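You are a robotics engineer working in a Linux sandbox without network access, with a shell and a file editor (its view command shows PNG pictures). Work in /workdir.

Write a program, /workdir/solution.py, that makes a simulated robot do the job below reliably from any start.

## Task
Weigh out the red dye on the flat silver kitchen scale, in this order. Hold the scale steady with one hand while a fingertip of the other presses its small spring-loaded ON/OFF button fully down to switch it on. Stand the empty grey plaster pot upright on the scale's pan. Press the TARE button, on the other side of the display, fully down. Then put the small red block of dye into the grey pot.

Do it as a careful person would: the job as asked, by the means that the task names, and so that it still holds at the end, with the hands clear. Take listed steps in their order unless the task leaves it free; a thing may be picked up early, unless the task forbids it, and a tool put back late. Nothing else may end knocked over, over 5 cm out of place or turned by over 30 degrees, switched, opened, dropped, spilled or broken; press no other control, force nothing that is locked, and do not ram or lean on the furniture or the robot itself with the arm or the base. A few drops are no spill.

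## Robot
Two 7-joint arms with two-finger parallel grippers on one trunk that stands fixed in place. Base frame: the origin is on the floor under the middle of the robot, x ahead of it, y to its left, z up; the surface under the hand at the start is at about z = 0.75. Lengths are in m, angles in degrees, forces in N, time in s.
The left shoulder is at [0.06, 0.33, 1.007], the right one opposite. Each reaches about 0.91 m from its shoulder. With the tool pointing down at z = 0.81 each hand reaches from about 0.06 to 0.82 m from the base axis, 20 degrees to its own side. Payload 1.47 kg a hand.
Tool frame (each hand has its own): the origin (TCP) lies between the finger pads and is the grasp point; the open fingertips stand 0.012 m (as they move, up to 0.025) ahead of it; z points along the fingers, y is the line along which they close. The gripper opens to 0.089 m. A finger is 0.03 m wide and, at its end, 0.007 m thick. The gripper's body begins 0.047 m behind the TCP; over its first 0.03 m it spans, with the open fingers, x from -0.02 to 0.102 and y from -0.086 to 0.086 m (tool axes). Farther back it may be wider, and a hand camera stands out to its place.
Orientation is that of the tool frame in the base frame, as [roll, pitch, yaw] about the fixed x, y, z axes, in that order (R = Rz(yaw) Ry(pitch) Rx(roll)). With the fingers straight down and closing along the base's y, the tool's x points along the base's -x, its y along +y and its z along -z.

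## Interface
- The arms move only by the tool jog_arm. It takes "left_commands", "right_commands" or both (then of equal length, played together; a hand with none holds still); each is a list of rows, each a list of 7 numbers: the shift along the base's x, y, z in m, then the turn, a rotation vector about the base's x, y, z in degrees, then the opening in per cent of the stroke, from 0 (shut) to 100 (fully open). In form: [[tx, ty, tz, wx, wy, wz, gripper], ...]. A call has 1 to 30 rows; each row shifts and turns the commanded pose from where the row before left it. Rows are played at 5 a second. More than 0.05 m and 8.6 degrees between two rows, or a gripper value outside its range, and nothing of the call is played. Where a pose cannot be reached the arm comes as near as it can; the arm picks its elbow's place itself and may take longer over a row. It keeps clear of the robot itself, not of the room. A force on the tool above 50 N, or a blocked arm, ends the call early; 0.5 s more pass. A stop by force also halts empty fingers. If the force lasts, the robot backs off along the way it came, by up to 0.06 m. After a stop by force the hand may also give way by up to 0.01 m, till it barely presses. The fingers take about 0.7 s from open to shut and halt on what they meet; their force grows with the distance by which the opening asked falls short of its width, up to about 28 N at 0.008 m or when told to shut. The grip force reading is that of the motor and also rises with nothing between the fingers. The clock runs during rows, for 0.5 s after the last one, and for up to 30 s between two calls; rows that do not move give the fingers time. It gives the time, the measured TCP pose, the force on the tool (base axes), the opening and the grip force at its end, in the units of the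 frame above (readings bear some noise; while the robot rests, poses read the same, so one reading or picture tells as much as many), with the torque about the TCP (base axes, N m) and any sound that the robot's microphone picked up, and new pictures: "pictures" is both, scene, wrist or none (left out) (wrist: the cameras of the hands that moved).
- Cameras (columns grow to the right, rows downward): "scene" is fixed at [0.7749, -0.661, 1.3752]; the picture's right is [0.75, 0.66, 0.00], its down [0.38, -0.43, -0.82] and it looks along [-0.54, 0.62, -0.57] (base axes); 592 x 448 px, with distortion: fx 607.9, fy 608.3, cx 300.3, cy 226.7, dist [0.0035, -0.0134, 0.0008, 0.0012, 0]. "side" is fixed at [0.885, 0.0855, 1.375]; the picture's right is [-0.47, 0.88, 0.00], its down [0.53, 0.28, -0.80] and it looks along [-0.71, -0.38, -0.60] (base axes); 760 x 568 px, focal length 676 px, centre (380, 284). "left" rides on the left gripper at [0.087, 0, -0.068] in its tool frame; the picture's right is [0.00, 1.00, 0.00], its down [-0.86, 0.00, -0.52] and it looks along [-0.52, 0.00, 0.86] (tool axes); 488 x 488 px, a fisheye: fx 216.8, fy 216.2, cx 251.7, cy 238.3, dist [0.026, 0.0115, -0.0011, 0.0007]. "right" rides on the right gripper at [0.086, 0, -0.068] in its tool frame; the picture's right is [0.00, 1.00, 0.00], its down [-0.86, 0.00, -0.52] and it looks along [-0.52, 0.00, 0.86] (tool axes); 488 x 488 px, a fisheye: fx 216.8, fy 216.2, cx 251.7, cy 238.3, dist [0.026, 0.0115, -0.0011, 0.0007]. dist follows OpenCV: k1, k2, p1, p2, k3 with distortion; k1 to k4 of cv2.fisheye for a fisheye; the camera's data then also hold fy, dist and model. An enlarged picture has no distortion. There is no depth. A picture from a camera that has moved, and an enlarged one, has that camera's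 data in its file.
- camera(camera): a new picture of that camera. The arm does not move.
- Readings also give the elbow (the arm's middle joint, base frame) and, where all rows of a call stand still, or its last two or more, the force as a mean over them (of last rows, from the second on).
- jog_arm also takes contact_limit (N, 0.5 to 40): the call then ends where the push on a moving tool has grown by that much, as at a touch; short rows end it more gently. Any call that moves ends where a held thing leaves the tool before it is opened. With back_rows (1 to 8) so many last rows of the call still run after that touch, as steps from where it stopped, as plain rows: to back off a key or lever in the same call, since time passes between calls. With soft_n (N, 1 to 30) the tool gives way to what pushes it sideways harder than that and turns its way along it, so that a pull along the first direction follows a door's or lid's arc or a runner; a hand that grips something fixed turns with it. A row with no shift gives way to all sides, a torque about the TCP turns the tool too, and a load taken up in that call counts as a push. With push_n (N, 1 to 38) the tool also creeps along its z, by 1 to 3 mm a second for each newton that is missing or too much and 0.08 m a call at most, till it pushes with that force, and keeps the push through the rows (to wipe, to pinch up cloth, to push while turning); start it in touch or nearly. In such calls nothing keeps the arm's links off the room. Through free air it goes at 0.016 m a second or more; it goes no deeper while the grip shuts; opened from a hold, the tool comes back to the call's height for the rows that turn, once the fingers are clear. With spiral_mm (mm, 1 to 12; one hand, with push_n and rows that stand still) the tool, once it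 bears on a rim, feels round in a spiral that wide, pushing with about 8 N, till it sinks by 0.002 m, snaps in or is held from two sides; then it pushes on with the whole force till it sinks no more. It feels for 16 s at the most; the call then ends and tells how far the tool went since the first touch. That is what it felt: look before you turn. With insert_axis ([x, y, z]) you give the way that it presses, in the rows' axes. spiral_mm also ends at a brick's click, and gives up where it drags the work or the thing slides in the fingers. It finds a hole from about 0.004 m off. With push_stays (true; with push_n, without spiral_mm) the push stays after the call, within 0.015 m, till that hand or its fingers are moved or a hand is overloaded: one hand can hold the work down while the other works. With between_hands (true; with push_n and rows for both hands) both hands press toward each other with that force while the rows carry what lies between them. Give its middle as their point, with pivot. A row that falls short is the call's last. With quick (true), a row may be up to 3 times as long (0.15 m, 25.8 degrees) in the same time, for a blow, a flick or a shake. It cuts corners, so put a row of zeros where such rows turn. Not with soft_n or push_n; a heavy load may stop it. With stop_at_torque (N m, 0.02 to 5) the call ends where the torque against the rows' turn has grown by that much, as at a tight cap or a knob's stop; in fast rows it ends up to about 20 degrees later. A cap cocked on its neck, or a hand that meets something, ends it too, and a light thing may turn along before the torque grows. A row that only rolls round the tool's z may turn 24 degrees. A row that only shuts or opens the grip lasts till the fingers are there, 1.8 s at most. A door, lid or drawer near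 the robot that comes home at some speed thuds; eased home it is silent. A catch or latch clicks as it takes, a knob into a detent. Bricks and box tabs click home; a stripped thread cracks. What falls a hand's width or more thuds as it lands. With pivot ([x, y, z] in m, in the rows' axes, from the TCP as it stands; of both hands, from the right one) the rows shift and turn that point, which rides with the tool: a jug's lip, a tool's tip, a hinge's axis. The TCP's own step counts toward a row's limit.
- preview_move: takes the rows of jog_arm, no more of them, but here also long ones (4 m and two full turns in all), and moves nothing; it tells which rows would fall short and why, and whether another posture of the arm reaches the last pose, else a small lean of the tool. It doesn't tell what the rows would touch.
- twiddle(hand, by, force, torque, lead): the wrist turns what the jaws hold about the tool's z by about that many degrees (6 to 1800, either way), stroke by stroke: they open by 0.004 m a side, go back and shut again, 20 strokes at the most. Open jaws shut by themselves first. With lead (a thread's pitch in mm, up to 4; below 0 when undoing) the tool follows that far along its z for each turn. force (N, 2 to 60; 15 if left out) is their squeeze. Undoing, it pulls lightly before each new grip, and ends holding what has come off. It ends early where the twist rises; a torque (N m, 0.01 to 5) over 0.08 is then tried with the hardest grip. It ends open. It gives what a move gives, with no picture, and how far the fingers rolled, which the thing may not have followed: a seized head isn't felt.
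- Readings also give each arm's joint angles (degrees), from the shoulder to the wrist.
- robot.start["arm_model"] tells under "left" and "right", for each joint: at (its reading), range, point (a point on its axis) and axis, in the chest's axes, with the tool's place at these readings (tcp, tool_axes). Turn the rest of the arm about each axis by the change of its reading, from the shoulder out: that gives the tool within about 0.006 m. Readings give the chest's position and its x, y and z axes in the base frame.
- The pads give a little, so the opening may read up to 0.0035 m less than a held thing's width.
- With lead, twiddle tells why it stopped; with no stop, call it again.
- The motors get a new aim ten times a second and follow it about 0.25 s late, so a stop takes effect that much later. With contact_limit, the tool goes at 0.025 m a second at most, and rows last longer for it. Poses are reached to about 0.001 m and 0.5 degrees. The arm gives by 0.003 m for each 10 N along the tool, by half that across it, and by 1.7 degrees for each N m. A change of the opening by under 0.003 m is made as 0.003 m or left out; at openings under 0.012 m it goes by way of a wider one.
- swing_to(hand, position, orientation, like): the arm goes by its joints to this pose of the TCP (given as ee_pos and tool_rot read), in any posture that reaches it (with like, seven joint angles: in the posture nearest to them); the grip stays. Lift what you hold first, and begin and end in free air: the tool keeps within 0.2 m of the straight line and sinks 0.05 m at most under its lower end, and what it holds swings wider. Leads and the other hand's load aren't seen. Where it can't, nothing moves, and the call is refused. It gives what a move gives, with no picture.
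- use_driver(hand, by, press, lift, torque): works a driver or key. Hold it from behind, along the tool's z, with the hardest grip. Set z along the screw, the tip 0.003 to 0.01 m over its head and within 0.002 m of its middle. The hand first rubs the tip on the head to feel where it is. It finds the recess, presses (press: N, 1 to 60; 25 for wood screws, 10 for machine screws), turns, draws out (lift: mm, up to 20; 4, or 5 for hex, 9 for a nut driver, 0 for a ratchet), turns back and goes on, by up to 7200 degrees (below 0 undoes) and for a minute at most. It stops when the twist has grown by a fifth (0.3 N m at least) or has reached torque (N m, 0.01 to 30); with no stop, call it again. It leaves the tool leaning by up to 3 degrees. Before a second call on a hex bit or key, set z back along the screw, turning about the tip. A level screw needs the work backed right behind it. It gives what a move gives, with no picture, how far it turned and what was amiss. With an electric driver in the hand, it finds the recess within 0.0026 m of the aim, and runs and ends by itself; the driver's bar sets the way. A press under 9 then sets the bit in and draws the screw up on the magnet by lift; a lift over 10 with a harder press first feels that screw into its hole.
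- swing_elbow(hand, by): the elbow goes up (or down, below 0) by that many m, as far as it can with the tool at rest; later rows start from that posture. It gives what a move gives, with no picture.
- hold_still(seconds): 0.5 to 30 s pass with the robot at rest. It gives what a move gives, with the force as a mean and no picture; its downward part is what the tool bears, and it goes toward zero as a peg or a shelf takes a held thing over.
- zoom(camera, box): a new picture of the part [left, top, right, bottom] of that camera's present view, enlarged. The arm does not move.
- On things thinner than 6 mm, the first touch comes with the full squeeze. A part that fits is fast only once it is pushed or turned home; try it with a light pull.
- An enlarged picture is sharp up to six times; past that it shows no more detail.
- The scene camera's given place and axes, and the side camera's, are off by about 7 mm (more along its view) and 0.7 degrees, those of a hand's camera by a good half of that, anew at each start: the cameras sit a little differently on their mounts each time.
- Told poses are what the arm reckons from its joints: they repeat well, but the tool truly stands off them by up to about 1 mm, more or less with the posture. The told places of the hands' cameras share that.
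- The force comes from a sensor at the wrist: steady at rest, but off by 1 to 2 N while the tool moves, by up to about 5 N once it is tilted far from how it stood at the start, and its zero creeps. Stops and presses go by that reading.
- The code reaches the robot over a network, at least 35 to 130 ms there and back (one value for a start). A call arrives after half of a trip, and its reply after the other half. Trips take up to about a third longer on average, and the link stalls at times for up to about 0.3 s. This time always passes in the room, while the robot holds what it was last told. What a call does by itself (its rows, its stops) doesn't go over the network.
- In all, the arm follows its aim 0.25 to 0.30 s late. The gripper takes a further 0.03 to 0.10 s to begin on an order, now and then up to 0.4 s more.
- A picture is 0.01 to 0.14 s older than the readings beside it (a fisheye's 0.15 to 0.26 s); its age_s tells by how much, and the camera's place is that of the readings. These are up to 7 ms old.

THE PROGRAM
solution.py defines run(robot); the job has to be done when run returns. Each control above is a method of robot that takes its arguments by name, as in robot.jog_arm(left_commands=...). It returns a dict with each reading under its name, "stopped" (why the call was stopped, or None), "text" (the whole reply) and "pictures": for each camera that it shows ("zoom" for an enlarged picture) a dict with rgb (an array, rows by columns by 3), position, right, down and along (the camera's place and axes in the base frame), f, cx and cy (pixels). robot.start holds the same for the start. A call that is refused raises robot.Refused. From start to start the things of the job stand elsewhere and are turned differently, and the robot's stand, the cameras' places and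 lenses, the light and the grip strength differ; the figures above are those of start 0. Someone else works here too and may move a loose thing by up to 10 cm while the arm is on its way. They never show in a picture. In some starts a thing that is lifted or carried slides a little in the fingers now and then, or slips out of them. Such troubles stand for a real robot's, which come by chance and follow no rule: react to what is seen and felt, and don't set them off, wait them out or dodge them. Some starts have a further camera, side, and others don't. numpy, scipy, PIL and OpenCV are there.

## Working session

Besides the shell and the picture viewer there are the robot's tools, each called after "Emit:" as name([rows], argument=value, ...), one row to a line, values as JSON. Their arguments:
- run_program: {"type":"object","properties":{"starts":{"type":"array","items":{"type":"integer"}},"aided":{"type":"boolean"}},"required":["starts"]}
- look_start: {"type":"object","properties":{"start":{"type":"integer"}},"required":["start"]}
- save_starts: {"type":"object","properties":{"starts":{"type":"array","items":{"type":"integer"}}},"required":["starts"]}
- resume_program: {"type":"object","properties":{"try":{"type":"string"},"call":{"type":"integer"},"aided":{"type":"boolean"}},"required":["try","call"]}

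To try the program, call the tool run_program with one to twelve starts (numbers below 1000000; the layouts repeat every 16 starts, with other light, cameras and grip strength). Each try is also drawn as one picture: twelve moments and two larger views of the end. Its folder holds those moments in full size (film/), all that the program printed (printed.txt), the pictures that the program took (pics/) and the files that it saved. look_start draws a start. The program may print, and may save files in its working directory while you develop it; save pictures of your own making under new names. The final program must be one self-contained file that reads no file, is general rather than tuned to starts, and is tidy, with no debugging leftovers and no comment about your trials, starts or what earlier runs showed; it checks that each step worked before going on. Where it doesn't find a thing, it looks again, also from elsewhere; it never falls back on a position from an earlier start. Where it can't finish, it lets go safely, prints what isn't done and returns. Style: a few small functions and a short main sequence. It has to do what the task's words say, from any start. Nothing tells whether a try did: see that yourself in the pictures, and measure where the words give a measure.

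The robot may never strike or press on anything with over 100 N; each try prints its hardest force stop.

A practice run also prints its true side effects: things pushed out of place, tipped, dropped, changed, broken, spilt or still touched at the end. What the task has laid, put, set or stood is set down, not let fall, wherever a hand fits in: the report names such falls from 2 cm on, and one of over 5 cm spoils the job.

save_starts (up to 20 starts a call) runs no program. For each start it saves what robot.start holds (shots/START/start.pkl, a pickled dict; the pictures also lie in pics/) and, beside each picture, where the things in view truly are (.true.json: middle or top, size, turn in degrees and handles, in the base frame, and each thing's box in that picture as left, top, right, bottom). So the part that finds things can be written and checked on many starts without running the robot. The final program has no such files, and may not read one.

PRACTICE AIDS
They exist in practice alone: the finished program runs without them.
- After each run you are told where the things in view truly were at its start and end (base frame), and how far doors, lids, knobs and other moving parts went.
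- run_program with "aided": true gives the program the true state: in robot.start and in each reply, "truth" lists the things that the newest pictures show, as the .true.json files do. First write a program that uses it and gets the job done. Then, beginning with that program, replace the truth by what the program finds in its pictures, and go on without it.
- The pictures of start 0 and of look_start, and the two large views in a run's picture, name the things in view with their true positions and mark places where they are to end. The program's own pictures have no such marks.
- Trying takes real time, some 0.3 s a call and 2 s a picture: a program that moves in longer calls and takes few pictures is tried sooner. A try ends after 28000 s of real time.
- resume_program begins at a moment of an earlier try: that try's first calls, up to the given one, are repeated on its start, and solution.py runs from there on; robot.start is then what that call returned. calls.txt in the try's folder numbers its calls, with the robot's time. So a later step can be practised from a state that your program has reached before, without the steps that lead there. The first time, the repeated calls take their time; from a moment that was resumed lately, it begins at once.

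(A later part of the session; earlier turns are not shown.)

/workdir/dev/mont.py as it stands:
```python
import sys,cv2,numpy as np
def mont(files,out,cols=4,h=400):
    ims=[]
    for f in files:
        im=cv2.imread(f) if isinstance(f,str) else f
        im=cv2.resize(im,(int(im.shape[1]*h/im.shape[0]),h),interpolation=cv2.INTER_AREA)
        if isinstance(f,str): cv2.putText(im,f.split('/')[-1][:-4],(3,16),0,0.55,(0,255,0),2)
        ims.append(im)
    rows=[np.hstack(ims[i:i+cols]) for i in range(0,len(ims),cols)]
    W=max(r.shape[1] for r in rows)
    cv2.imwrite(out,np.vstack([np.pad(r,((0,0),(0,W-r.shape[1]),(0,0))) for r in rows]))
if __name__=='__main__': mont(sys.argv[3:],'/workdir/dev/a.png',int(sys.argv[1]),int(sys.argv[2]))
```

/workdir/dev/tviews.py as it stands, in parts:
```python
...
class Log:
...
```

Emit:
run_program(starts=[0,1,4], aided=true)

```text
start 0: the program ran to its end; ended at 194 s after 92 calls; force stops 0; side effects: none; picture: runs/007_start0/film.png
truly, at the start (base frame, m): kitchen scale middle [0.424, -0.103, 0.759], turned -178.0 degrees; scale power button middle [0.471, -0.027, 0.769], slid to -0.0 (shut 0.0, open 0.001); candle pot middle [0.262, -0.328, 0.777], turned 54.0 degrees; scale pan top [0.424, -0.115, 0.768], turned -178.0 degrees; tare button middle [0.373, -0.03, 0.769], slid to -0.0 (shut 0.0, open 0.001); block of candle dye middle [0.28, -0.082, 0.758], turned -111.0 degrees; cork middle [0.451, 0.214, 0.966], turned -35.0 degrees; cork middle [0.389, 0.219, 0.965], turned -36.0 degrees; oil bottle middle [0.451, 0.214, 0.857], turned -35.0 degrees; note spike middle [0.509, 0.102, 0.865], turned -28.0 degrees; oil bottle middle [0.389, 0.219, 0.856], turned -36.0 degrees; cork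 middle [0.384, 0.297, 0.963], turned -1.0 degrees; cork middle [0.47, 0.334, 0.968], turned -15.0 degrees; note spike middle [0.661, 0.021, 0.865], turned -34.0 degrees; note spike middle [0.642, 0.109, 0.865], turned -32.0 degrees; confetti paper cup middle [0.468, -0.448, 0.784], turned -39.0 degrees
truly, at the end (base frame, m): kitchen scale middle [0.424, -0.103, 0.759], turned -178.0 degrees; scale power button middle [0.471, -0.027, 0.769], slid to -0.0 (shut 0.0, open 0.001); candle pot middle [0.422, -0.111, 0.795], turned 56.0 degrees; scale pan top [0.424, -0.115, 0.768], turned -178.0 degrees; tare button middle [0.373, -0.03, 0.769], slid to -0.0 (shut 0.0, open 0.001); block of candle dye middle [0.422, -0.111, 0.784], turned -111.0 degrees; cork middle [0.39, 0.512, 0.963], turned -52.0 degrees; cork middle [0.383, 0.374, 0.964], turned -16.0 degrees; cork middle [0.47, 0.334, 0.968], turned -15.0 degrees; cork middle [0.384, 0.297, 0.963], turned -1.0 degrees; cork middle [0.389, 0.219, 0.965], turned -36.0 degrees; cork middle [0.451, 0.214, 0.966], turned -35.0 degrees; oil bottle middle [0.39, 0.512, 0.855], turned -52.0 degrees; oil bottle middle [0.383, 0.374, 0.856], turned -16.0 degrees; oil bottle middle [0.47, 0.334, 0.858], turned -15.0 degrees; oil bottle middle [0.384, 0.297, 0.855], turned -1.0 degrees
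truly, parts that move: scale power button slides from 0 (shut) to 1 (open) mm: -0 at the start, -0 to 1 on the way, -0 at the end; tare button slides from 0 (shut) to 1 (open) mm: -0 at the start, -0 to 1 on the way, -0 at the end
0, 1, 79, 74]    
DISPLAY 26 right 0.0236 fit 0.89
STEP press TARE True
PLAN pick block left cost 0.04 lean 0 tcp [ 0.2846 -0.0859  0.7785] q [62, 19, 0, 128, 0, 33, 130] (0.5s)
    160.1 swing<park<pick_up r [0.4209, -0.4494, 1.1195] F [0.6, 0.1, 0.6] w 0.0 [-18, -18, 0, 110, 0, 88, 52]    
    161.3 grip<come_above<aim l [0.4203, 0.4494, 1.1198] F [0.3, 0.2, 0.1] w 0.0519 [-18, -18, 0, 110, 0, 88, 52]    
    164.6 swing<come_above<aim l [0.2851, -0.0852, 1.0701] F [0.4, 0.1, 0.1] w 0.0519 [53, -2, 9, 102, 0, 80, 129]    LIKE-OFF 9
    166.8 glide<come_above<aim l [0.2838, -0.0862, 0.849] F [0.2, 0.0, 0.2] w 0.0519 [52, 10, 10, 126, -2, 44, 132]    
FOUND block [27] [ 0.2808 -0.084   0.766 ] 70 score 0.92 err [ 0.8 -2.   0. ] yaw 1 (0.6s)
    169.5 glide<pick_up<add_dye l [0.2812, -0.085, 0.8276] F [0.1, 0.1, 0.1] w 0.0519 [52, 12, 10, 127, -3, 41, 134]    
    172.1 glide<feel<pick_up l [0.2809, -0.0833, 0.7788] F [0.2, 0.4, 0.0] w 0.0519 [53, 18, 9, 129, -5, 34, 135]    
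    174.0 grip<pick_up<add_dye l [0.2809, -0.0834, 0.7789] F [0.3, 0.1, 0.0] w 0.028 [53, 18, 9, 129, -5, 34, 135]    
    175.9 glide<carry_over<add_dye l [0.2817, -0.0839, 0.8219] F [-0.2, 0.3, -0.4] w 0.028 [52, 13, 10, 127, -3, 40, 134]    
    179.0 glide<carry_over<add_dye l [0.4229, -0.1084, 0.8763] F [0.4, 0.1, -0.3] w 0.028 [46, 24, 6, 101, -3, 55, 123]    
FOUND pot [28] [ 0.4216 -0.1133  0.813 ] 0 score 0.67 err [-0.4 -2.3 -9. ] yaw 0 (0.1s)
    180.1 glide<carry_over<add_dye l [0.4214, -0.1134, 0.8764] F [0.1, 0.0, -0.1] w 0.028 [46, 25, 6, 100, -3, 56, 123]    
    183.2 glide<feel<set_down l [0.4216, -0.1122, 0.8181] F [0.1, 0.2, 0.1] w 0.028 [46, 30, 5, 103, -4, 48, 123]    
    185.7 glide<feel<set_down l [0.4218, -0.1126, 0.8054] F [0.3, 0.0, 0.4] w 0.028 [46, 31, 5, 103, -4, 46, 123]  STOP row 9 (left hand): the force on the tool changed by as much as was as  
    186.9 grip<set_down<add_dye l [0.421, -0.1117, 0.8052] F [0.3, 0.1, 0.2] w 0.036 [46, 31, 5, 103, -4, 46, 123]    
    188.4 glide<rise<set_down l [0.4212, -0.1121, 0.8549] F [0.0, 0.3, -0.1] w 0.036 [46, 26, 6, 101, -3, 53, 123]    
    190.7 glide<withdraw<set_down l [0.4149, -0.1033, 1.0698] F [0.4, 0.2, -0.5] w 0.036 [46, 17, 6, 78, -2, 85, 122]    
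FOUND pot [29] [ 0.4226 -0.1133  0.822 ] 0 score 1.23 err [ 0.6 -2.3  0. ] yaw 0 (0.2s)
RED 30 0.000868
STEP put the dye into the pot True
    193.5 swing<park<hands_clear l [0.4194, 0.4501, 1.1199] F [0.3, 0.1, 0.1] w 0.036 [-18, -18, 0, 110, 0, 88, 52]

start 1: the program ran to its end; ended at 226 s after 54 calls; force stops 0; side effects: none; picture: runs/007_start1/film.png
truly, at the start (base frame, m): kitchen scale middle [0.313, 0.077, 0.759], turned -76.0 degrees; scale power button middle [0.229, 0.106, 0.769], slid to -0.0 (shut 0.0, open 0.001); candle pot middle [0.32, -0.247, 0.777], turned -32.0 degrees; scale pan top [0.325, 0.08, 0.768], turned -76.0 degrees; tare button middle [0.253, 0.011, 0.769], slid to -0.0 (shut 0.0, open 0.001); block of candle dye middle [0.346, -0.085, 0.758], turned -50.0 degrees; cork middle [0.389, 0.319, 0.965], turned -36.0 degrees; cork middle [0.451, 0.314, 0.966], turned -35.0 degrees; cork middle [0.384, 0.397, 0.963], turned -1.0 degrees; oil bottle middle [0.389, 0.319, 0.856], turned -36.0 degrees; oil bottle middle [0.451, 0.314, 0.857], turned -35.0 degrees; confetti paper cup middle [0.468, -0.348, 0.784], turned -39.0 degrees; cork middle [0.47, 0.434, 0.968], turned -15.0 degrees; note spike middle [0.509, 0.202, 0.865], turned -28.0 degrees; cork middle [0.383, 0.474, 0.964], turned -16.0 degrees; oil bottle middle [0.384, 0.397, 0.855], turned -1.0 degrees
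truly, at the end (base frame, m): kitchen scale middle [0.313, 0.077, 0.759], turned -76.0 degrees; scale power button middle [0.229, 0.106, 0.769], slid to -0.0 (shut 0.0, open 0.001); candle pot middle [0.32, -0.247, 0.777], turned -32.0 degrees; scale pan top [0.325, 0.08, 0.768], turned -76.0 degrees; tare button middle [0.253, 0.011, 0.769], slid to -0.0 (shut 0.0, open 0.001); block of candle dye middle [0.346, -0.085, 0.758], turned -50.0 degrees; cork middle [0.383, 0.474, 0.964], turned -16.0 degrees; cork middle [0.384, 0.397, 0.963], turned -1.0 degrees; cork middle [0.389, 0.319, 0.965], turned -36.0 degrees; cork middle [0.39, 0.612, 0.963], turned -52.0 degrees; oil bottle middle [0.47, 0.434, 0.858], turned -15.0 degrees; oil bottle middle [0.383, 0.474, 0.856], turned -16.0 degrees; oil bottle middle [0.384, 0.397, 0.855], turned -1.0 degrees; oil bottle middle [0.389, 0.319, 0.856], turned -36.0 degrees; oil bottle middle [0.451, 0.314, 0.857], turned -35.0 degrees; oil bottle middle [0.39, 0.612, 0.855], turned -52.0 degrees
truly, parts that move: scale power button slides from 0 (shut) to 1 (open) mm: -0 at the start, -0 to -0 on the way, -0 at the end; tare button slides from 0 (shut) to 1 (open) mm: -0 at the start, -0 to -0 on the way, -0 at the end
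 -18, 0, 110, 0, 88, 52]    
PLAN hold left cost 0.03 lean 0 tcp [0.2424 0.0594 0.7925] q [56, -6, 0, 158, 0, 28, -4] 
PLAN press right cost 0.00 lean 0 tcp [0.4001 0.0455 0.7945] q [48, 22, 0, 120, 0, 39, 48] (14.2s)
    171.3 swing<come_above<aim l [0.2418, 0.0591, 1.07] F [-0.6, 0.0, 0.0] w 0.0 [54, -30, 2, 128, 1, 82, -4]    
    173.4 glide<come_above<aim l [0.243, 0.0594, 0.8621] F [-0.4, -0.1, 0.1] w 0.0 [53, -18, 3, 154, 2, 44, -6]    
FOUND scale [19] [0.315  0.0735 0.768 ] 284 score 0.85 err [ 2.  -3.5  0. ] yaw 0 (1.3s)
    177.0 glide<withdraw<switch_on l [0.2426, 0.0599, 1.0701] F [-0.8, 0.0, -0.2] w 0.0 [53, -30, 2, 128, 1, 82, -6]    
STEP switch the scale on False
    179.4 swing<park<switch_on l [0.42, 0.4506, 1.1198] F [-0.7, -0.1, -0.1] w 0.0 [-18, -18, -1, 110, 0, 88, 52]    
PLAN hold right cost 0.00 lean 0 tcp [0.3989 0.0346 0.7925] q [47, 20, 0, 122, 0, 38, 47] 
PLAN press left cost 0.07 lean 0 tcp [0.2309 0.103  0.7945] q [53, -15, 0, 166, 0, 29, 83] (12.4s)
    194.6 swing<come_above<aim r [0.3992, 0.034, 1.0698] F [-0.4, -0.3, 0.3] w 0.0 [34, 4, 14, 96, -1, 81, 48]    LIKE-OFF 14
    196.6 glide<come_above<aim r [0.3996, 0.0346, 0.8635] F [-0.4, -0.1, 0.6] w 0.0 [34, 13, 14, 119, -4, 48, 49]    
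FOUND scale [20] [0.3165 0.0765 0.768 ] 103 score 0.66 err [ 3.5 -0.5  0. ] yaw 179 (1.4s)
    201.0 glide<withdraw<switch_on r [0.3992, 0.0352, 1.0685] F [-0.4, -0.2, 0.4] w 0.0 [33, 4, 15, 96, -1, 80, 47]    
STEP switch the scale on False
    203.6 swing<park<switch_on r [0.4207, -0.4491, 1.1195] F [-0.4, -0.2, 0.4] w 0.0 [-18, -18, 0, 110, 0, 88, 52]    
PLAN hold left cost 0.03 lean 0 tcp [0.2424 0.0594 0.7925] q [56, -6, 0, 158, 0, 28, -4] 
PLAN press right cost 0.00 lean 0 tcp [0.4001 0.0455 0.7945] q [48, 22, 0, 120, 0, 39, 48] (10.8s)
    217.3 swing<come_above<aim l [0.2433, 0.0596, 1.07] F [-0.5, 0.1, 0.2] w 0.0 [54, -30, 1, 128, 1, 82, -5]    
    219.4 glide<come_above<aim l [0.2424, 0.0601, 0.8621] F [-1.1, -0.5, 0.1] w 0.0 [53, -19, 3, 154, 2, 44, -5]    
FOUND scale [21] [0.315  0.0735 0.768 ] 283 score 0.84 err [ 2.  -3.5  0. ] yaw -1 (1.1s)
    223.5 glide<withdraw<switch_on l [0.2424, 0.0598, 1.07] F [-0.7, 0.0, 0.0] w 0.0 [53, -30, 2, 128, 1, 82, -5]    
STEP switch the scale on False
Not done: switch the scale on, stand the pot on the pan, press TARE, put the dye into the pot (it failed every time).
    225.9 swing<park<hands_clear l [0.4198, 0.4505, 1.1195] F [-0.6, -0.1, 0.0] w 0.0 [-18, -18, -1, 110, 0, 88, 52]

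start 4: the program ran to its end; ended at 173 s after 78 calls; force stops 0; side effects: none; picture: runs/007_start4/film.png
truly, at the start (base frame, m): kitchen scale middle [0.302, 0.085, 0.759], turned 55.0 degrees; scale power button middle [0.335, 0.002, 0.769], slid to -0.0 (shut 0.0, open 0.001); candle pot middle [0.25, -0.159, 0.777], turned -117.0 degrees; scale pan top [0.292, 0.092, 0.768], turned 55.0 degrees; tare button middle [0.391, 0.083, 0.769], slid to -0.0 (shut 0.0, open 0.001); block of candle dye middle [0.32, -0.316, 0.758], turned -91.0 degrees; cork middle [0.389, 0.269, 0.965], turned -36.0 degrees; cork middle [0.451, 0.264, 0.966], turned -35.0 degrees; cork middle [0.384, 0.347, 0.963], turned -1.0 degrees; oil bottle middle [0.389, 0.269, 0.856], turned -36.0 degrees; oil bottle middle [0.451, 0.264, 0.857], turned -35.0 degrees; cork middle [0.47, 0.384, 0.968], turned -15.0 degrees; confetti paper cup middle [0.468, -0.398, 0.784], turned -39.0 degrees; note spike middle [0.509, 0.152, 0.865], turned -28.0 degrees; cork middle [0.383, 0.424, 0.964], turned -16.0 degrees; red-taped note spike middle [0.573, -0.204, 0.866], turned -37.0 degrees
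truly, at the end (base frame, m): kitchen scale middle [0.302, 0.085, 0.759], turned 55.0 degrees; scale power button middle [0.336, 0.002, 0.769], slid to -0.0 (shut 0.0, open 0.001); candle pot middle [0.291, 0.095, 0.795], turned -117.0 degrees; scale pan top [0.292, 0.092, 0.768], turned 55.0 degrees; tare button middle [0.391, 0.083, 0.769], slid to -0.0 (shut 0.0, open 0.001); block of candle dye middle [0.29, 0.097, 0.784], turned -90.0 degrees; cork middle [0.383, 0.424, 0.964], turned -16.0 degrees; cork middle [0.47, 0.384, 0.968], turned -15.0 degrees; cork middle [0.384, 0.347, 0.963], turned -1.0 degrees; cork middle [0.389, 0.269, 0.965], turned -36.0 degrees; cork middle [0.451, 0.264, 0.966], turned -35.0 degrees; oil bottle middle [0.383, 0.424, 0.856], turned -16.0 degrees; oil bottle middle [0.47, 0.384, 0.858], turned -15.0 degrees; oil bottle middle [0.384, 0.347, 0.855], turned -1.0 degrees; oil bottle middle [0.39, 0.562, 0.855], turned -52.0 degrees; oil bottle middle [0.389, 0.269, 0.856], turned -36.0 degrees
truly, parts that move: scale power button slides from 0 (shut) to 1 (open) mm: -0 at the start, -0 to 1 on the way, -0 at the end; tare button slides from 0 (shut) to 1 (open) mm: -0 at the start, -0 to 1 on the way, -0 at the end; pliers handle turns from 0 (shut) to 7 (open) degrees: -0 at the start, -0 to -0 on the way, -0 at the end
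-0.1] 
    136.6 glide<withdraw<press l [0.391, 0.0827, 1.0665] F [0.1, 0.0, -0.4] w 0.0 [33, -13, 3, 114, 1, 79, -24]    
DISPLAY 24 left 0.0236 fit 0.84
STEP press TARE True
PLAN pick block left cost 0.02 lean 0 tcp [ 0.3136 -0.319   0.7785] q [69, 60, 0, 57, 0, 63, -21] (0.6s)
    139.1 grip<come_above<aim l [0.391, 0.0826, 1.0666] F [0.2, 0.0, -0.1] w 0.0522 [34, -13, 3, 114, 1, 79, -25]    
    140.8 swing<come_above<aim l [0.263, -0.1922, 1.07] F [0.0, -0.1, 0.1] w 0.0522 [67, 17, 2, 78, -1, 84, -21]    LIKE-OFF 2
    144.0 glide<come_above<aim l [0.3148, -0.3187, 0.8488] F [0.0, 0.1, -0.2] w 0.0522 [67, 56, 3, 52, -2, 72, -20]    
FOUND block [25] [ 0.3184 -0.3169  0.766 ] 90 score 0.91 err [-1.6 -0.9  0. ] yaw 1 (0.6s)
    145.6 glide<pick_up<add_dye l [0.3184, -0.3162, 0.8289] F [0.2, 0.0, 0.2] w 0.0522 [67, 56, 3, 54, -3, 69, -21]    
    148.4 glide<feel<pick_up l [0.3181, -0.3173, 0.7791] F [0.0, -0.1, 0.2] w 0.0522 [66, 60, 3, 56, -3, 64, -21]    
    149.8 grip<pick_up<add_dye l [0.3182, -0.3176, 0.7793] F [-0.2, 0.3, 1.8] w 0.0281 [67, 60, 3, 56, -3, 64, -20]    
    151.7 glide<carry_over<add_dye l [0.317, -0.3186, 0.8204] F [0.0, -0.2, -0.9] w 0.0281 [66, 57, 4, 54, -3, 68, -20]    
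    157.1 glide<carry_over<add_dye l [0.2921, 0.0951, 0.8772] F [0.0, -0.1, -0.1] w 0.0281 [52, -20, -7, 153, -3, 47, -42]    
FOUND pot [26] [0.2901 0.0969 0.813 ] 0 score 0.67 err [-1.9  1.9 -9. ] yaw 0 (0.1s)
    158.2 glide<carry_over<add_dye l [0.2905, 0.0958, 0.8763] F [0.1, -0.1, -0.1] w 0.0281 [52, -20, -7, 153, -3, 47, -42]    
    161.2 glide<feel<set_down l [0.2901, 0.0958, 0.8195] F [0.4, 0.0, -0.1] w 0.0281 [52, -11, -7, 157, -2, 34, -43]    
    163.6 glide<feel<set_down l [0.29, 0.096, 0.8058] F [0.2, -0.2, 0.9] w 0.0281 [52, -9, -7, 157, -2, 31, -43]  STOP row 9 (left hand): the force on the tool changed by as much as was as  
    165.3 grip<set_down<add_dye l [0.29, 0.0961, 0.8058] F [0.0, 0.0, 0.4] w 0.0359 [52, -9, -7, 157, -2, 31, -43]    
    167.5 glide<rise<set_down l [0.2896, 0.0964, 0.8549] F [0.0, 0.0, 0.0] w 0.0359 [51, -17, -6, 155, -2, 42, -43]    
    169.7 glide<withdraw<set_down l [0.2893, 0.096, 1.0697] F [0.3, 0.3, 0.0] w 0.0359 [50, -30, -4, 128, -2, 82, -43]    
FOUND pot [27] [0.2901 0.0949 0.822 ] 0 score 1.05 err [-0.9 -0.1  0. ] yaw 0 (0.1s)
RED 28 0.0008669999999999999
STEP put the dye into the pot True
    172.7 swing<park<hands_clear l [0.4205, 0.4498, 1.12] F [0.3, 0.1, 0.2] w 0.0359 [-18, -18, 0, 110, 0, 88, 52]
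```

```bash
cd /workdir/runs; cut -c1-190 007_start0/printed.txt | head -110; echo; grep -E "FOUND|CAMERR|PLAN" 007_start1/printed.txt | head -20
```

```text
CAMERR [-0.005   0.0038  0.0046]
CAMERR [-0.0054  0.0024 -0.0006]
    4.1 glide<withdraw<park l [0.4627, 0.0089, 1.0701] F [0.2, -0.1, -0.4] w 0.0888 [26, 7, 14, 92, -2, 81, -140]    
    8.7 swing<park<survey l [0.4199, 0.4502, 1.1194] F [0.3, 0.0, -0.2] w 0.0888 [-18, -18, -1, 110, 0, 88, 52]    
    11.5 swing<park<survey r [0.4199, -0.4493, 1.1201] F [0.3, -0.1, 0.5] w 0.0888 [-18, -18, 0, 110, 0, 88, 51]    
FOUND scale [4, 5, 6, 7, 8, 9, 10, 11] [ 0.4245 -0.102   0.768 ] 182 score 0.85 err [0.5 1.  0. ] yaw 0 (3.5s)
    18.4 swing<views_above<survey l [0.5248, 0.039, 1.1201] F [0.7, 0.0, 0.1] w 0.0888 [32, 17, 1, 71, 0, 93, 102]    
    21.2 swing<park<views_above l [0.42, 0.4496, 1.12] F [0.5, -0.1, 0.2] w 0.0888 [-18, -18, 0, 110, 0, 88, 52]    
    22.6 swing<views_above<survey r [0.5244, -0.241, 1.1201] F [0.0, 0.4, 0.2] w 0.0888 [9, 0, 2, 92, 0, 88, 81]    LIKE-OFF 2
    24.4 swing<park<views_above r [0.4196, -0.4508, 1.1205] F [0.2, -0.1, 0.6] w 0.0888 [-18, -18, 0, 110, 0, 88, 52]    
FOUND scale [4, 5, 6, 7, 8, 9, 10, 11, 12, 13] [ 0.426 -0.102  0.768] 182 score 0.88 err [2. 1. 0.] yaw 0 (3.0s)
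FOUND pot [4, 5, 6, 7, 8, 9, 10, 11, 12, 13] [ 0.265 -0.326  0.804] 0 score 0.91 err [3. 2. 0.] yaw 0 (1.9s)
FOUND block [4, 5, 6, 7, 8, 9, 10, 11, 12, 13] [ 0.2846 -0.0859  0.766 ] 68 score 1.27 err [ 4.6 -3.9  0. ] yaw -1 (3.3s)
PLAN hold right cost 0.00 lean 0 tcp [ 0.4287 -0.178   0.7925] q [22, 6, 0, 144, 0, 31, 52] 
PLAN press left cost 0.01 lean 0 tcp [ 0.4724 -0.0258  0.7945] q [41, 27, 0, 111, 0, 42, 41] (12.3s)
    48.2 grip<come_above<aim r [0.4199, -0.4498, 1.1201] F [0.3, 0.1, 0.2] w 0.0 [-18, -18, 0, 110, 0, 88, 52]    
    50.0 swing<come_above<aim r [0.4284, -0.1775, 1.0702] F [0.4, -0.4, 0.3] w 0.0 [21, -16, 1, 116, 0, 79, 52]    
    52.1 glide<come_above<aim r [0.4283, -0.1785, 0.8615] F [0.1, -0.4, 0.0] w 0.0 [20, -4, 2, 141, 0, 44, 52]    
FOUND scale [14] [ 0.423 -0.105  0.768] 181 score 1.09 err [-1. -2.  0.] yaw -1 (1.5s)
    54.8 glide<push_at<switch_on r [0.4243, -0.1814, 0.841] F [0.3, 0.1, 0.6] w 0.0 [20, -2, 2, 143, 0, 40, 53]    
    57.3 glide<feel<push_at r [0.4249, -0.1812, 0.8003] F [0.2, -0.1, 0.5] w 0.0 [20, 4, 2, 144, 0, 32, 53]    
    60.0 push<push_at<switch_on r [0.4253, -0.1812, 0.793] F [-3.8, -1.9, 10.7] w 0.0 [20, 5, 2, 144, 0, 31, 53]   otherF [0.3, 0.0, 0.2] 
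    61.7 grip<come_above<switch_on l [0.4198, 0.4496, 1.1194] F [0.4, 0.0, 0.2] w 0.0 [-18, -18, 0, 110, 0, 88, 52]    
    63.9 swing<come_above<switch_on l [0.472, -0.0275, 1.0688] F [0.3, -0.5, -0.1] w 0.0 [40, 14, 1, 83, 0, 84, 41]    
    66.2 glide<come_above<switch_on l [0.4737, -0.0249, 0.8651] F [0.4, -0.1, 0.3] w 0.0 [39, 20, 2, 108, -1, 52, 41]    
FOUND scale [15] [ 0.4245 -0.1035  0.768 ] 182 score 0.82 err [ 0.5 -0.5  0. ] yaw 0 (1.4s)
    68.7 glide<push_at<press l [0.4702, -0.0275, 0.8432] F [0.4, -0.2, -0.1] w 0.0 [39, 22, 2, 109, -1, 48, 42]    
    71.2 glide<feel<push_at l [0.4711, -0.0273, 0.8019] F [0.1, 0.0, 0.1] w 0.0 [39, 27, 2, 110, -1, 43, 42]    
    74.0 push<push_at<press l [0.4716, -0.0272, 0.7932] F [-2.8, 2.5, 8.6] w 0.0 [39, 28, 2, 110, -1, 42, 42] HEARD click  otherF [-3.5, -2.0, 10.4] 
    76.8 glide<withdraw<press l [0.4709, -0.0273, 1.066] F [0.3, 0.1, -0.1] w 0.0 [38, 13, 3, 84, -1, 82, 42]    
    78.9 swing<park<switch_on l [0.4199, 0.45, 1.1196] F [0.4, -0.2, 0.0] w 0.0 [-18, -18, 0, 110, 0, 88, 52]    
    81.6 glide<withdraw<switch_on r [0.4248, -0.1807, 1.0665] F [0.1, -0.1, 0.3] w 0.0 [19, -17, 3, 118, 1, 79, 53]    
DISPLAY 17 right 0.0432 fit 1.06
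STEP switch the scale on True
PLAN pick pot left cost 0.00 lean 0 tcp [ 0.2789 -0.2879  0.797 ] q [70, 47, 0, 76, 0, 57, 51] (2.4s)
    86.2 swing<park<pick_up r [0.42, -0.4513, 1.1203] F [0.1, -0.1, 0.5] w 0.0 [-18, -18, -1, 110, 0, 88, 51]    
    87.7 grip<come_above<aim l [0.4204, 0.4495, 1.1196] F [0.3, 0.0, -0.1] w 0.036 [-18, -18, 0, 110, 0, 88, 52]    
    91.2 swing<come_above<aim l [0.2474, -0.1974, 1.0702] F [0.1, 0.0, 0.3] w 0.036 [71, 17, -1, 78, 0, 85, 50]    
    94.2 glide<come_above<aim l [0.2785, -0.2883, 0.868] F [0.1, 0.1, 0.1] w 0.036 [70, 42, 0, 73, 0, 65, 51]    
FOUND pot [18] [ 0.263 -0.329  0.804] 0 score 0.85 err [ 1. -1.  0.] yaw 0 (0.1s)
    95.6 glide<pick_up<stand_pot l [0.2766, -0.291, 0.8462] F [0.2, -0.2, 0.5] w 0.036 [70, 44, 0, 73, 0, 63, 51]    
    98.2 glide<feel<pick_up l [0.2769, -0.2911, 0.7974] F [-0.1, -0.1, 0.3] w 0.036 [70, 48, 1, 75, -1, 57, 51]    
    99.7 grip<pick_up<stand_pot l [0.2769, -0.2911, 0.7975] F [-0.1, -0.1, 0.2] w 0.0 [70, 48, 0, 75, -1, 57, 51]    
    101.0 grip<pick_up<stand_pot l [0.2768, -0.2911, 0.7975] F [0.0, -0.1, 0.1] w 0.036 [70, 48, 0, 75, -1, 57, 51]    
    103.8 glide<withdraw<pick_up l [0.2444, -0.1985, 1.0698] F [0.3, 0.0, -0.3] w 0.036 [69, 17, 2, 79, -1, 84, 51]    
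FOUND pot [19] [ 0.333 -0.322  0.804] 0 score 1.16 err [-4.  2.  0.] yaw 0 (0.1s)
STEP stand the pot on the pan False
PLAN pick pot right cost 0.00 lean 0 tcp [ 0.359 -0.291  0.797] q [7, -12, 0, 163, 0, 29, 47] (1.7s)
    109.3 swing<park<pick_up l [0.4203, 0.4493, 1.1197] F [0.2, -0.1, -0.1] w 0.036 [-18, -18, 0, 110, 0, 88, 52]    
    110.6 grip<come_above<aim r [0.4198, -0.45, 1.12] F [0.3, 0.3, 0.9] w 0.036 [-18, -18, -1, 110, 0, 88, 52]    
    111.9 swing<come_above<aim r [0.3586, -0.2908, 1.0702] F [0.3, 0.3, 0.3] w 0.036 [7, -35, 1, 131, 0, 83, 47]    
    114.0 glide<come_above<aim r [0.3598, -0.291, 0.8671] F [0.3, 0.2, 0.7] w 0.036 [6, -24, 2, 158, 1, 47, 47]    
FOUND pot [20] [ 0.338 -0.324  0.804] 0 score 0.94 err [1. 0. 0.] yaw 0 (0.1s)
    115.4 glide<pick_up<stand_pot r [0.3637, -0.2929, 0.8473] F [0.1, 0.0, 0.6] w 0.036 [6, -21, 1, 159, 1, 41, 46]    
    118.2 glide<feel<pick_up r [0.364, -0.2929, 0.7966] F [0.2, -0.2, 0.6] w 0.036 [6, -11, 1, 162, 1, 29, 46]    
    119.7 grip<pick_up<stand_pot r [0.3639, -0.2928, 0.7963] F [0.0, 0.7, 0.5] w 0.0112 [6, -11, 2, 162, 1, 29, 46]    
    121.8 glide<carry_over<stand_pot r [0.3646, -0.2931, 0.8428] F [0.2, -0.1, -2.3] w 0.0112 [6, -20, 1, 160, 1, 40, 46]    
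    124.9 glide<carry_over<stand_pot r [0.4511, -0.0836, 0.8418] F [0.5, -0.5, -2.1] w 0.0112 [16, 10, 16, 128, -4, 43, 75]    
FOUND scale [21] [ 0.4215 -0.1005  0.768 ] 180 score 0.53 err [-2.5  2.5  0. ] yaw -2 (1.3s)
    127.2 glide<carry_over<stand_pot r [0.4486, -0.0833, 0.8423] F [0.2, 0.0, -2.5] w 0.0112 [17, 9, 16, 129, -4, 43, 77]    
    128.3 glide<feel<set_down r [0.4491, -0.0816, 0.8332] F [0.5, 0.1, -2.4] w 0.0112 [17, 10, 16, 129, -4, 42, 78]    
    131.3 glide<feel<set_down r [0.4491, -0.0814, 0.815] F [-0.1, -0.4, -2.1] w 0.0112 [17, 13, 16, 129, -5, 39, 79]  STOP row 12 (right hand): the force on the tool changed by as much as wa
    132.6 grip<set_down<stand_pot r [0.4492, -0.0813, 0.815] F [0.6, -0.1, 0.5] w 0.0308 [17, 13, 16, 129, -5, 39, 79]    
    134.0 glide<rise<set_down r [0.4487, -0.0814, 0.865] F [0.5, 0.2, 0.0] w 0.0308 [17, 7, 16, 127, -3, 46, 77]    
    136.3 glide<withdraw<set_down r [0.4483, -0.0819, 1.0694] F [0.7, 0.1, 0.1] w 0.0308 [16, -4, 16, 104, 1, 80, 74]    
FOUND scale [22] [ 0.4245 -0.1005  0.768 ] 182 score 0.99 err [0.5 2.5 0. ] yaw 0 (1.6s)
FOUND pot [23] [ 0.4226 -0.1093  0.822 ] 0 score 1.25 err [0.6 1.7 0. ] yaw 0 (0.1s)
STEP stand the pot on the pan True
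PLAN tare right cost 0.00 lean 0 tcp [ 0.3729 -0.0278  0.7945] q [44, 11, 0, 136, 0, 33, 74] (2.8s)
    142.5 grip<come_above<aim r [0.4483, -0.0815, 1.0696] F [0.2, 0.2, 0.8] w 0.0 [16, -4, 16, 104, 1, 80, 74]    
    143.9 swing<come_above<aim r [0.3728, -0.0274, 1.0701] F [0.2, -0.2, 0.6] w 0.0 [42, -9, 2, 109, 0, 79, 74]    
    146.0 glide<come_above<aim r [0.3731, -0.0286, 0.8644] F [0.2, -0.2, 1.1] w 0.0 [40, 2, 3, 133, 0, 45, 74]    
FOUND scale [24] [ 0.4215 -0.102   0.768 ] 181 score 0.88 err [-2.5  1.   0. ] yaw -1 (1.2s)
    148.4 glide<push_at<press r [0.3712, -0.0281, 0.8427] F [0.6, 0.1, 0.7] w 0.0 [40, 4, 4, 134, 0, 42, 75]    
    150.9 glide<feel<push_at r [0.3708, -0.0282, 0.8015] F [0.4, -0.1, 0.5] w 0.0 [40, 10, 4, 136, -1, 35, 76]    
    153.6 push<push_at<press r [0.3711, -0.0277, 0.7931] F [-1.8, -2.1, 8.1] w 0.0 [40, 11, 4, 136, -1, 33, 76] HEARD click  otherF [0.3, 0.0, 0.0] 
    156.2 glide<withdraw<press r [0.3711, -0.0283, 1.0672] F [0.5, -0.2, 0.2] w 0.0 [39, -9, 5, 110, 1, 79, 74]    
DISPLAY 26 right 0.0236 fit 0.89
STEP press TARE True
PLAN pick block left cost 0.04 lean 0 tcp [ 0.2846 -0.0859  0.7785] q [62, 19, 0, 128, 0, 33, 130] (0.5s)
    160.1 swing<park<pick_up r [0.4209, -0.4494, 1.1195] F [0.6, 0.1, 0.6] w 0.0 [-18, -18, 0, 110, 0, 88, 52]    
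    161.3 grip<come_above<aim l [0.4203, 0.4494, 1.1198] F [0.3, 0.2, 0.1] w 0.0519 [-18, -18, 0, 110, 0, 88, 52]    
    164.6 swing<come_above<aim l [0.2851, -0.0852, 1.0701] F [0.4, 0.1, 0.1] w 0.0519 [53, -2, 9, 102, 0, 80, 129]    LIKE-OFF 9
    166.8 glide<come_above<aim l [0.2838, -0.0862, 0.849] F [0.2, 0.0, 0.2] w 0.0519 [52, 10, 10, 126, -2, 44, 132]    
FOUND block [27] [ 0.2808 -0.084   0.766 ] 70 score 0.92 err [ 0.8 -2.   0. ] yaw 1 (0.6s)
    169.5 glide<pick_up<add_dye l [0.2812, -0.085, 0.8276] F [0.1, 0.1, 0.1] w 0.0519 [52, 12, 10, 127, -3, 41, 134]    
    172.1 glide<feel<pick_up l [0.2809, -0.0833, 0.7788] F [0.2, 0.4, 0.0] w 0.0519 [53, 18, 9, 129, -5, 34, 135]    
    174.0 grip<pick_up<add_dye l [0.2809, -0.0834, 0.7789] F [0.3, 0.1, 0.0] w 0.028 [53, 18, 9, 129, -5, 34, 135]    
    175.9 glide<carry_over<add_dye l [0.2817, -0.0839, 0.8219] F [-0.2, 0.3, -0.4] w 0.028 [52, 13, 10, 127, -3, 40, 134]    
    179.0 glide<carry_over<add_dye l [0.4229, -0.1084, 0.8763] F [0.4, 0.1, -0.3] w 0.028 [46, 24, 6, 101, -3, 55, 123]    
FOUND pot [28] [ 0.4216 -0.1133  0.813 ] 0 score 0.67 err [-0.4 -2.3 -9. ] yaw 0 (0.1s)
    180.1 glide<carry_over<add_dye l [0.4214, -0.1134, 0.8764] F [0.1, 0.0, -0.1] w 0.028 [46, 25, 6, 100, -3, 56, 123]    
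    183.2 glide<feel<set_down l [0.4216, -0.1122, 0.8181] F [0.1, 0.2, 0.1] w 0.028 [46, 30, 5, 103, -4, 48, 123]    
    185.7 glide<feel<set_down l [0.4218, -0.1126, 0.8054] F [0.3, 0.0, 0.4] w 0.028 [46, 31, 5, 103, -4, 46, 123]  STOP row 9 (left hand): the force on the tool changed by as much as was as 
    186.9 grip<set_down<add_dye l [0.421, -0.1117, 0.8052] F [0.3, 0.1, 0.2] w 0.036 [46, 31, 5, 103, -4, 46, 123]    
    188.4 glide<rise<set_down l [0.4212, -0.1121, 0.8549] F [0.0, 0.3, -0.1] w 0.036 [46, 26, 6, 101, -3, 53, 123]    
    190.7 glide<withdraw<set_down l [0.4149, -0.1033, 1.0698] F [0.4, 0.2, -0.5] w 0.036 [46, 17, 6, 78, -2, 85, 122]    
FOUND pot [29] [ 0.4226 -0.1133  0.822 ] 0 score 1.23 err [ 0.6 -2.3  0. ] yaw 0 (0.2s)
RED 30 0.000868
STEP put the dye into the pot True
    193.5 swing<park<hands_clear l [0.4194, 0.4501, 1.1199] F [0.3, 0.1, 0.1] w 0.036 [-18, -18, 0, 110, 0, 88, 52]    

CAMERR [ 0.003  -0.0026 -0.0018]
CAMERR [-0.005  -0.0006  0.005 ]
FOUND scale [4, 5, 6, 7, 8, 9, 10, 11] [0.3135 0.0765 0.768 ] 285 score 0.78 err [ 0.5 -0.5  0. ] yaw 1 (3.1s)
FOUND scale [4, 5, 6, 7, 8, 9, 10, 11, 12, 13] [0.315  0.0765 0.768 ] 285 score 0.78 err [ 2.  -0.5  0. ] yaw 1 (3.2s)
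FOUND pot [4, 5, 6, 7, 8, 9, 10, 11, 12, 13] [ 0.322 -0.248  0.804] 0 score 0.77 err [ 2. -1.  0.] yaw 0 (1.9s)
FOUND block [4, 5, 6, 7, 8, 9, 10, 11, 12, 13] [ 0.3444 -0.0895  0.766 ] 129 score 1.36 err [-1.6 -4.5  0. ] yaw -1 (3.3s)
PLAN hold right cost 0.00 lean 0 tcp [0.3996 0.0391 0.7925] q [47, 21, 0, 121, 0, 38, 47] 
PLAN press left cost 0.09 lean 0 tcp [0.2304 0.1045 0.7945] q [53, -15, 0, 166, 0, 29, 83] (10.8s)
FOUND scale [14] [0.318  0.0765 0.768 ] 103 score 0.66 err [ 5.  -0.5  0. ] yaw 179 (1.3s)
PLAN hold left cost 0.03 lean 0 tcp [0.2439 0.0594 0.7925] q [56, -6, 0, 158, 0, 28, -4] 
PLAN press right cost 0.00 lean 0 tcp [0.4016 0.0455 0.7945] q [48, 22, 0, 120, 0, 39, 48] (18.4s)
FOUND scale [15] [0.315  0.0735 0.768 ] 283 score 0.81 err [ 2.  -3.5  0. ] yaw -1 (1.7s)
PLAN hold right cost 0.00 lean 0 tcp [0.3982 0.0332 0.7925] q [47, 20, 0, 122, 0, 38, 47] 
PLAN press left cost 0.08 lean 0 tcp [0.2314 0.1045 0.7945] q [53, -15, 0, 166, 0, 29, 83] (10.2s)
FOUND scale [16] [0.3165 0.075  0.768 ] 103 score 0.66 err [ 3.5 -2.   0. ] yaw 179 (1.4s)
PLAN hold left cost 0.03 lean 0 tcp [0.2424 0.0579 0.7925] q [56, -6, 0, 158, 0, 28, -4] 
PLAN press right cost 0.00 lean 0 tcp [0.4001 0.044  0.7945] q [48, 21, 0, 120, 0, 39, 48] (12.3s)
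FOUND scale [17] [0.315  0.0735 0.768 ] 283 score 0.83 err [ 2.  -3.5  0. ] yaw -1 (1.3s)
PLAN hold right cost 0.00 lean 0 tcp [0.3982 0.0332 0.7925] q [47, 20, 0, 122, 0, 38, 47] 
PLAN press left cost 0.08 lean 0 tcp [0.2314 0.1045 0.7945] q [53, -15, 0, 166, 0, 29, 83] (12.2s)
```

View /workdir/runs/007_start0/film.png

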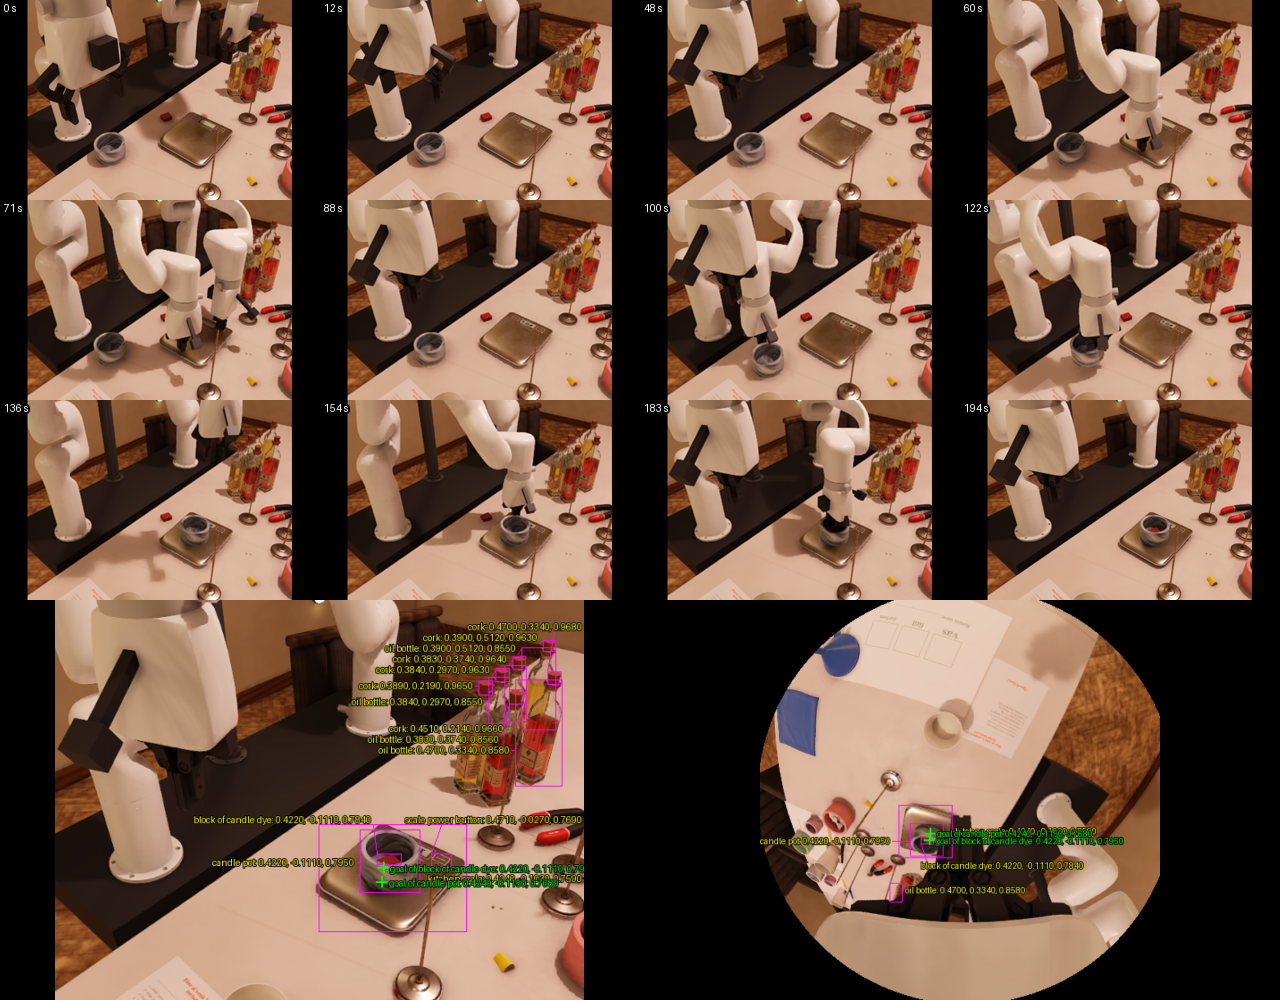

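```bash
cd /workdir/dev; cat > v1.py <<'E'
from tviews import *
from mont import mont
import sys
ims=[]
for a in sys.argv[3:]:
    p,idx=a.split(':'); L=Log('/workdir/runs/'+p)
    for i in idx.split(','):
        im=L.L['views'][int(i)]['picture']['rgb'][:,:,::-1].copy(); cv2.putText(im,p+':'+i,(3,16),0,0.55,(0,255,0),2); ims.append(im)
mont(ims,'a.png',int(sys.argv[1]),int(sys.argv[2]))
E
grep -E "DISPLAY|FOUND|CAMERR" ../runs/007_start4/printed.txt; python3 v1.py 3 440 007_start0:17,26,28,21 007_start1:14,15
```

```text
CAMERR [ 0.0044  0.0002 -0.005 ]
CAMERR [0.002  0.0044 0.0002]
FOUND scale [4, 5, 6, 7, 8, 9, 10, 11] [0.3015 0.0825 0.768 ] 56 score 0.74 err [-0.5 -2.5  0. ] yaw 1 (2.9s)
FOUND scale [4, 5, 6, 7, 8, 9, 10, 11, 12, 13] [0.3015 0.084  0.768 ] 55 score 0.77 err [-0.5 -1.   0. ] yaw 0 (3.1s)
FOUND pot [4, 5, 6, 7, 8, 9, 10, 11, 12, 13] [ 0.245 -0.16   0.804] 0 score 0.86 err [-5. -1.  0.] yaw 0 (1.9s)
FOUND block [4, 5, 6, 7, 8, 9, 10, 11, 12, 13] [ 0.3136 -0.319   0.766 ] 90 score 1.34 err [-6.4 -3.   0. ] yaw 1 (3.6s)
FOUND scale [14] [0.303  0.0855 0.768 ] 55 score 1.00 err [1.  0.5 0. ] yaw 0 (1.4s)
FOUND scale [15] [0.3015 0.0855 0.768 ] 55 score 0.68 err [-0.5  0.5  0. ] yaw 0 (1.2s)
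DISPLAY 17 left 0.0432 fit 0.87
FOUND pot [18] [ 0.25  -0.16   0.804] 0 score 0.87 err [-0. -1.  0.] yaw 0 (0.1s)
FOUND scale [19] [0.3   0.087 0.768] 55 score 0.78 err [-2.  2.  0.] yaw 0 (1.4s)
FOUND scale [20] [0.3    0.0855 0.768 ] 56 score 0.94 err [-2.   0.5  0. ] yaw 1 (1.7s)
FOUND pot [21] [0.2911 0.0949 0.822 ] 0 score 1.19 err [-0.9 -0.1  0. ] yaw 0 (0.2s)
FOUND scale [22] [0.3015 0.0855 0.768 ] 55 score 0.74 err [-0.5  0.5  0. ] yaw 0 (1.3s)
DISPLAY 24 left 0.0236 fit 0.84
FOUND block [25] [ 0.3184 -0.3169  0.766 ] 90 score 0.91 err [-1.6 -0.9  0. ] yaw 1 (0.6s)
FOUND pot [26] [0.2901 0.0969 0.813 ] 0 score 0.67 err [-1.9  1.9 -9. ] yaw 0 (0.1s)
FOUND pot [27] [0.2901 0.0949 0.822 ] 0 score 1.05 err [-0.9 -0.1  0. ] yaw 0 (0.1s)
```

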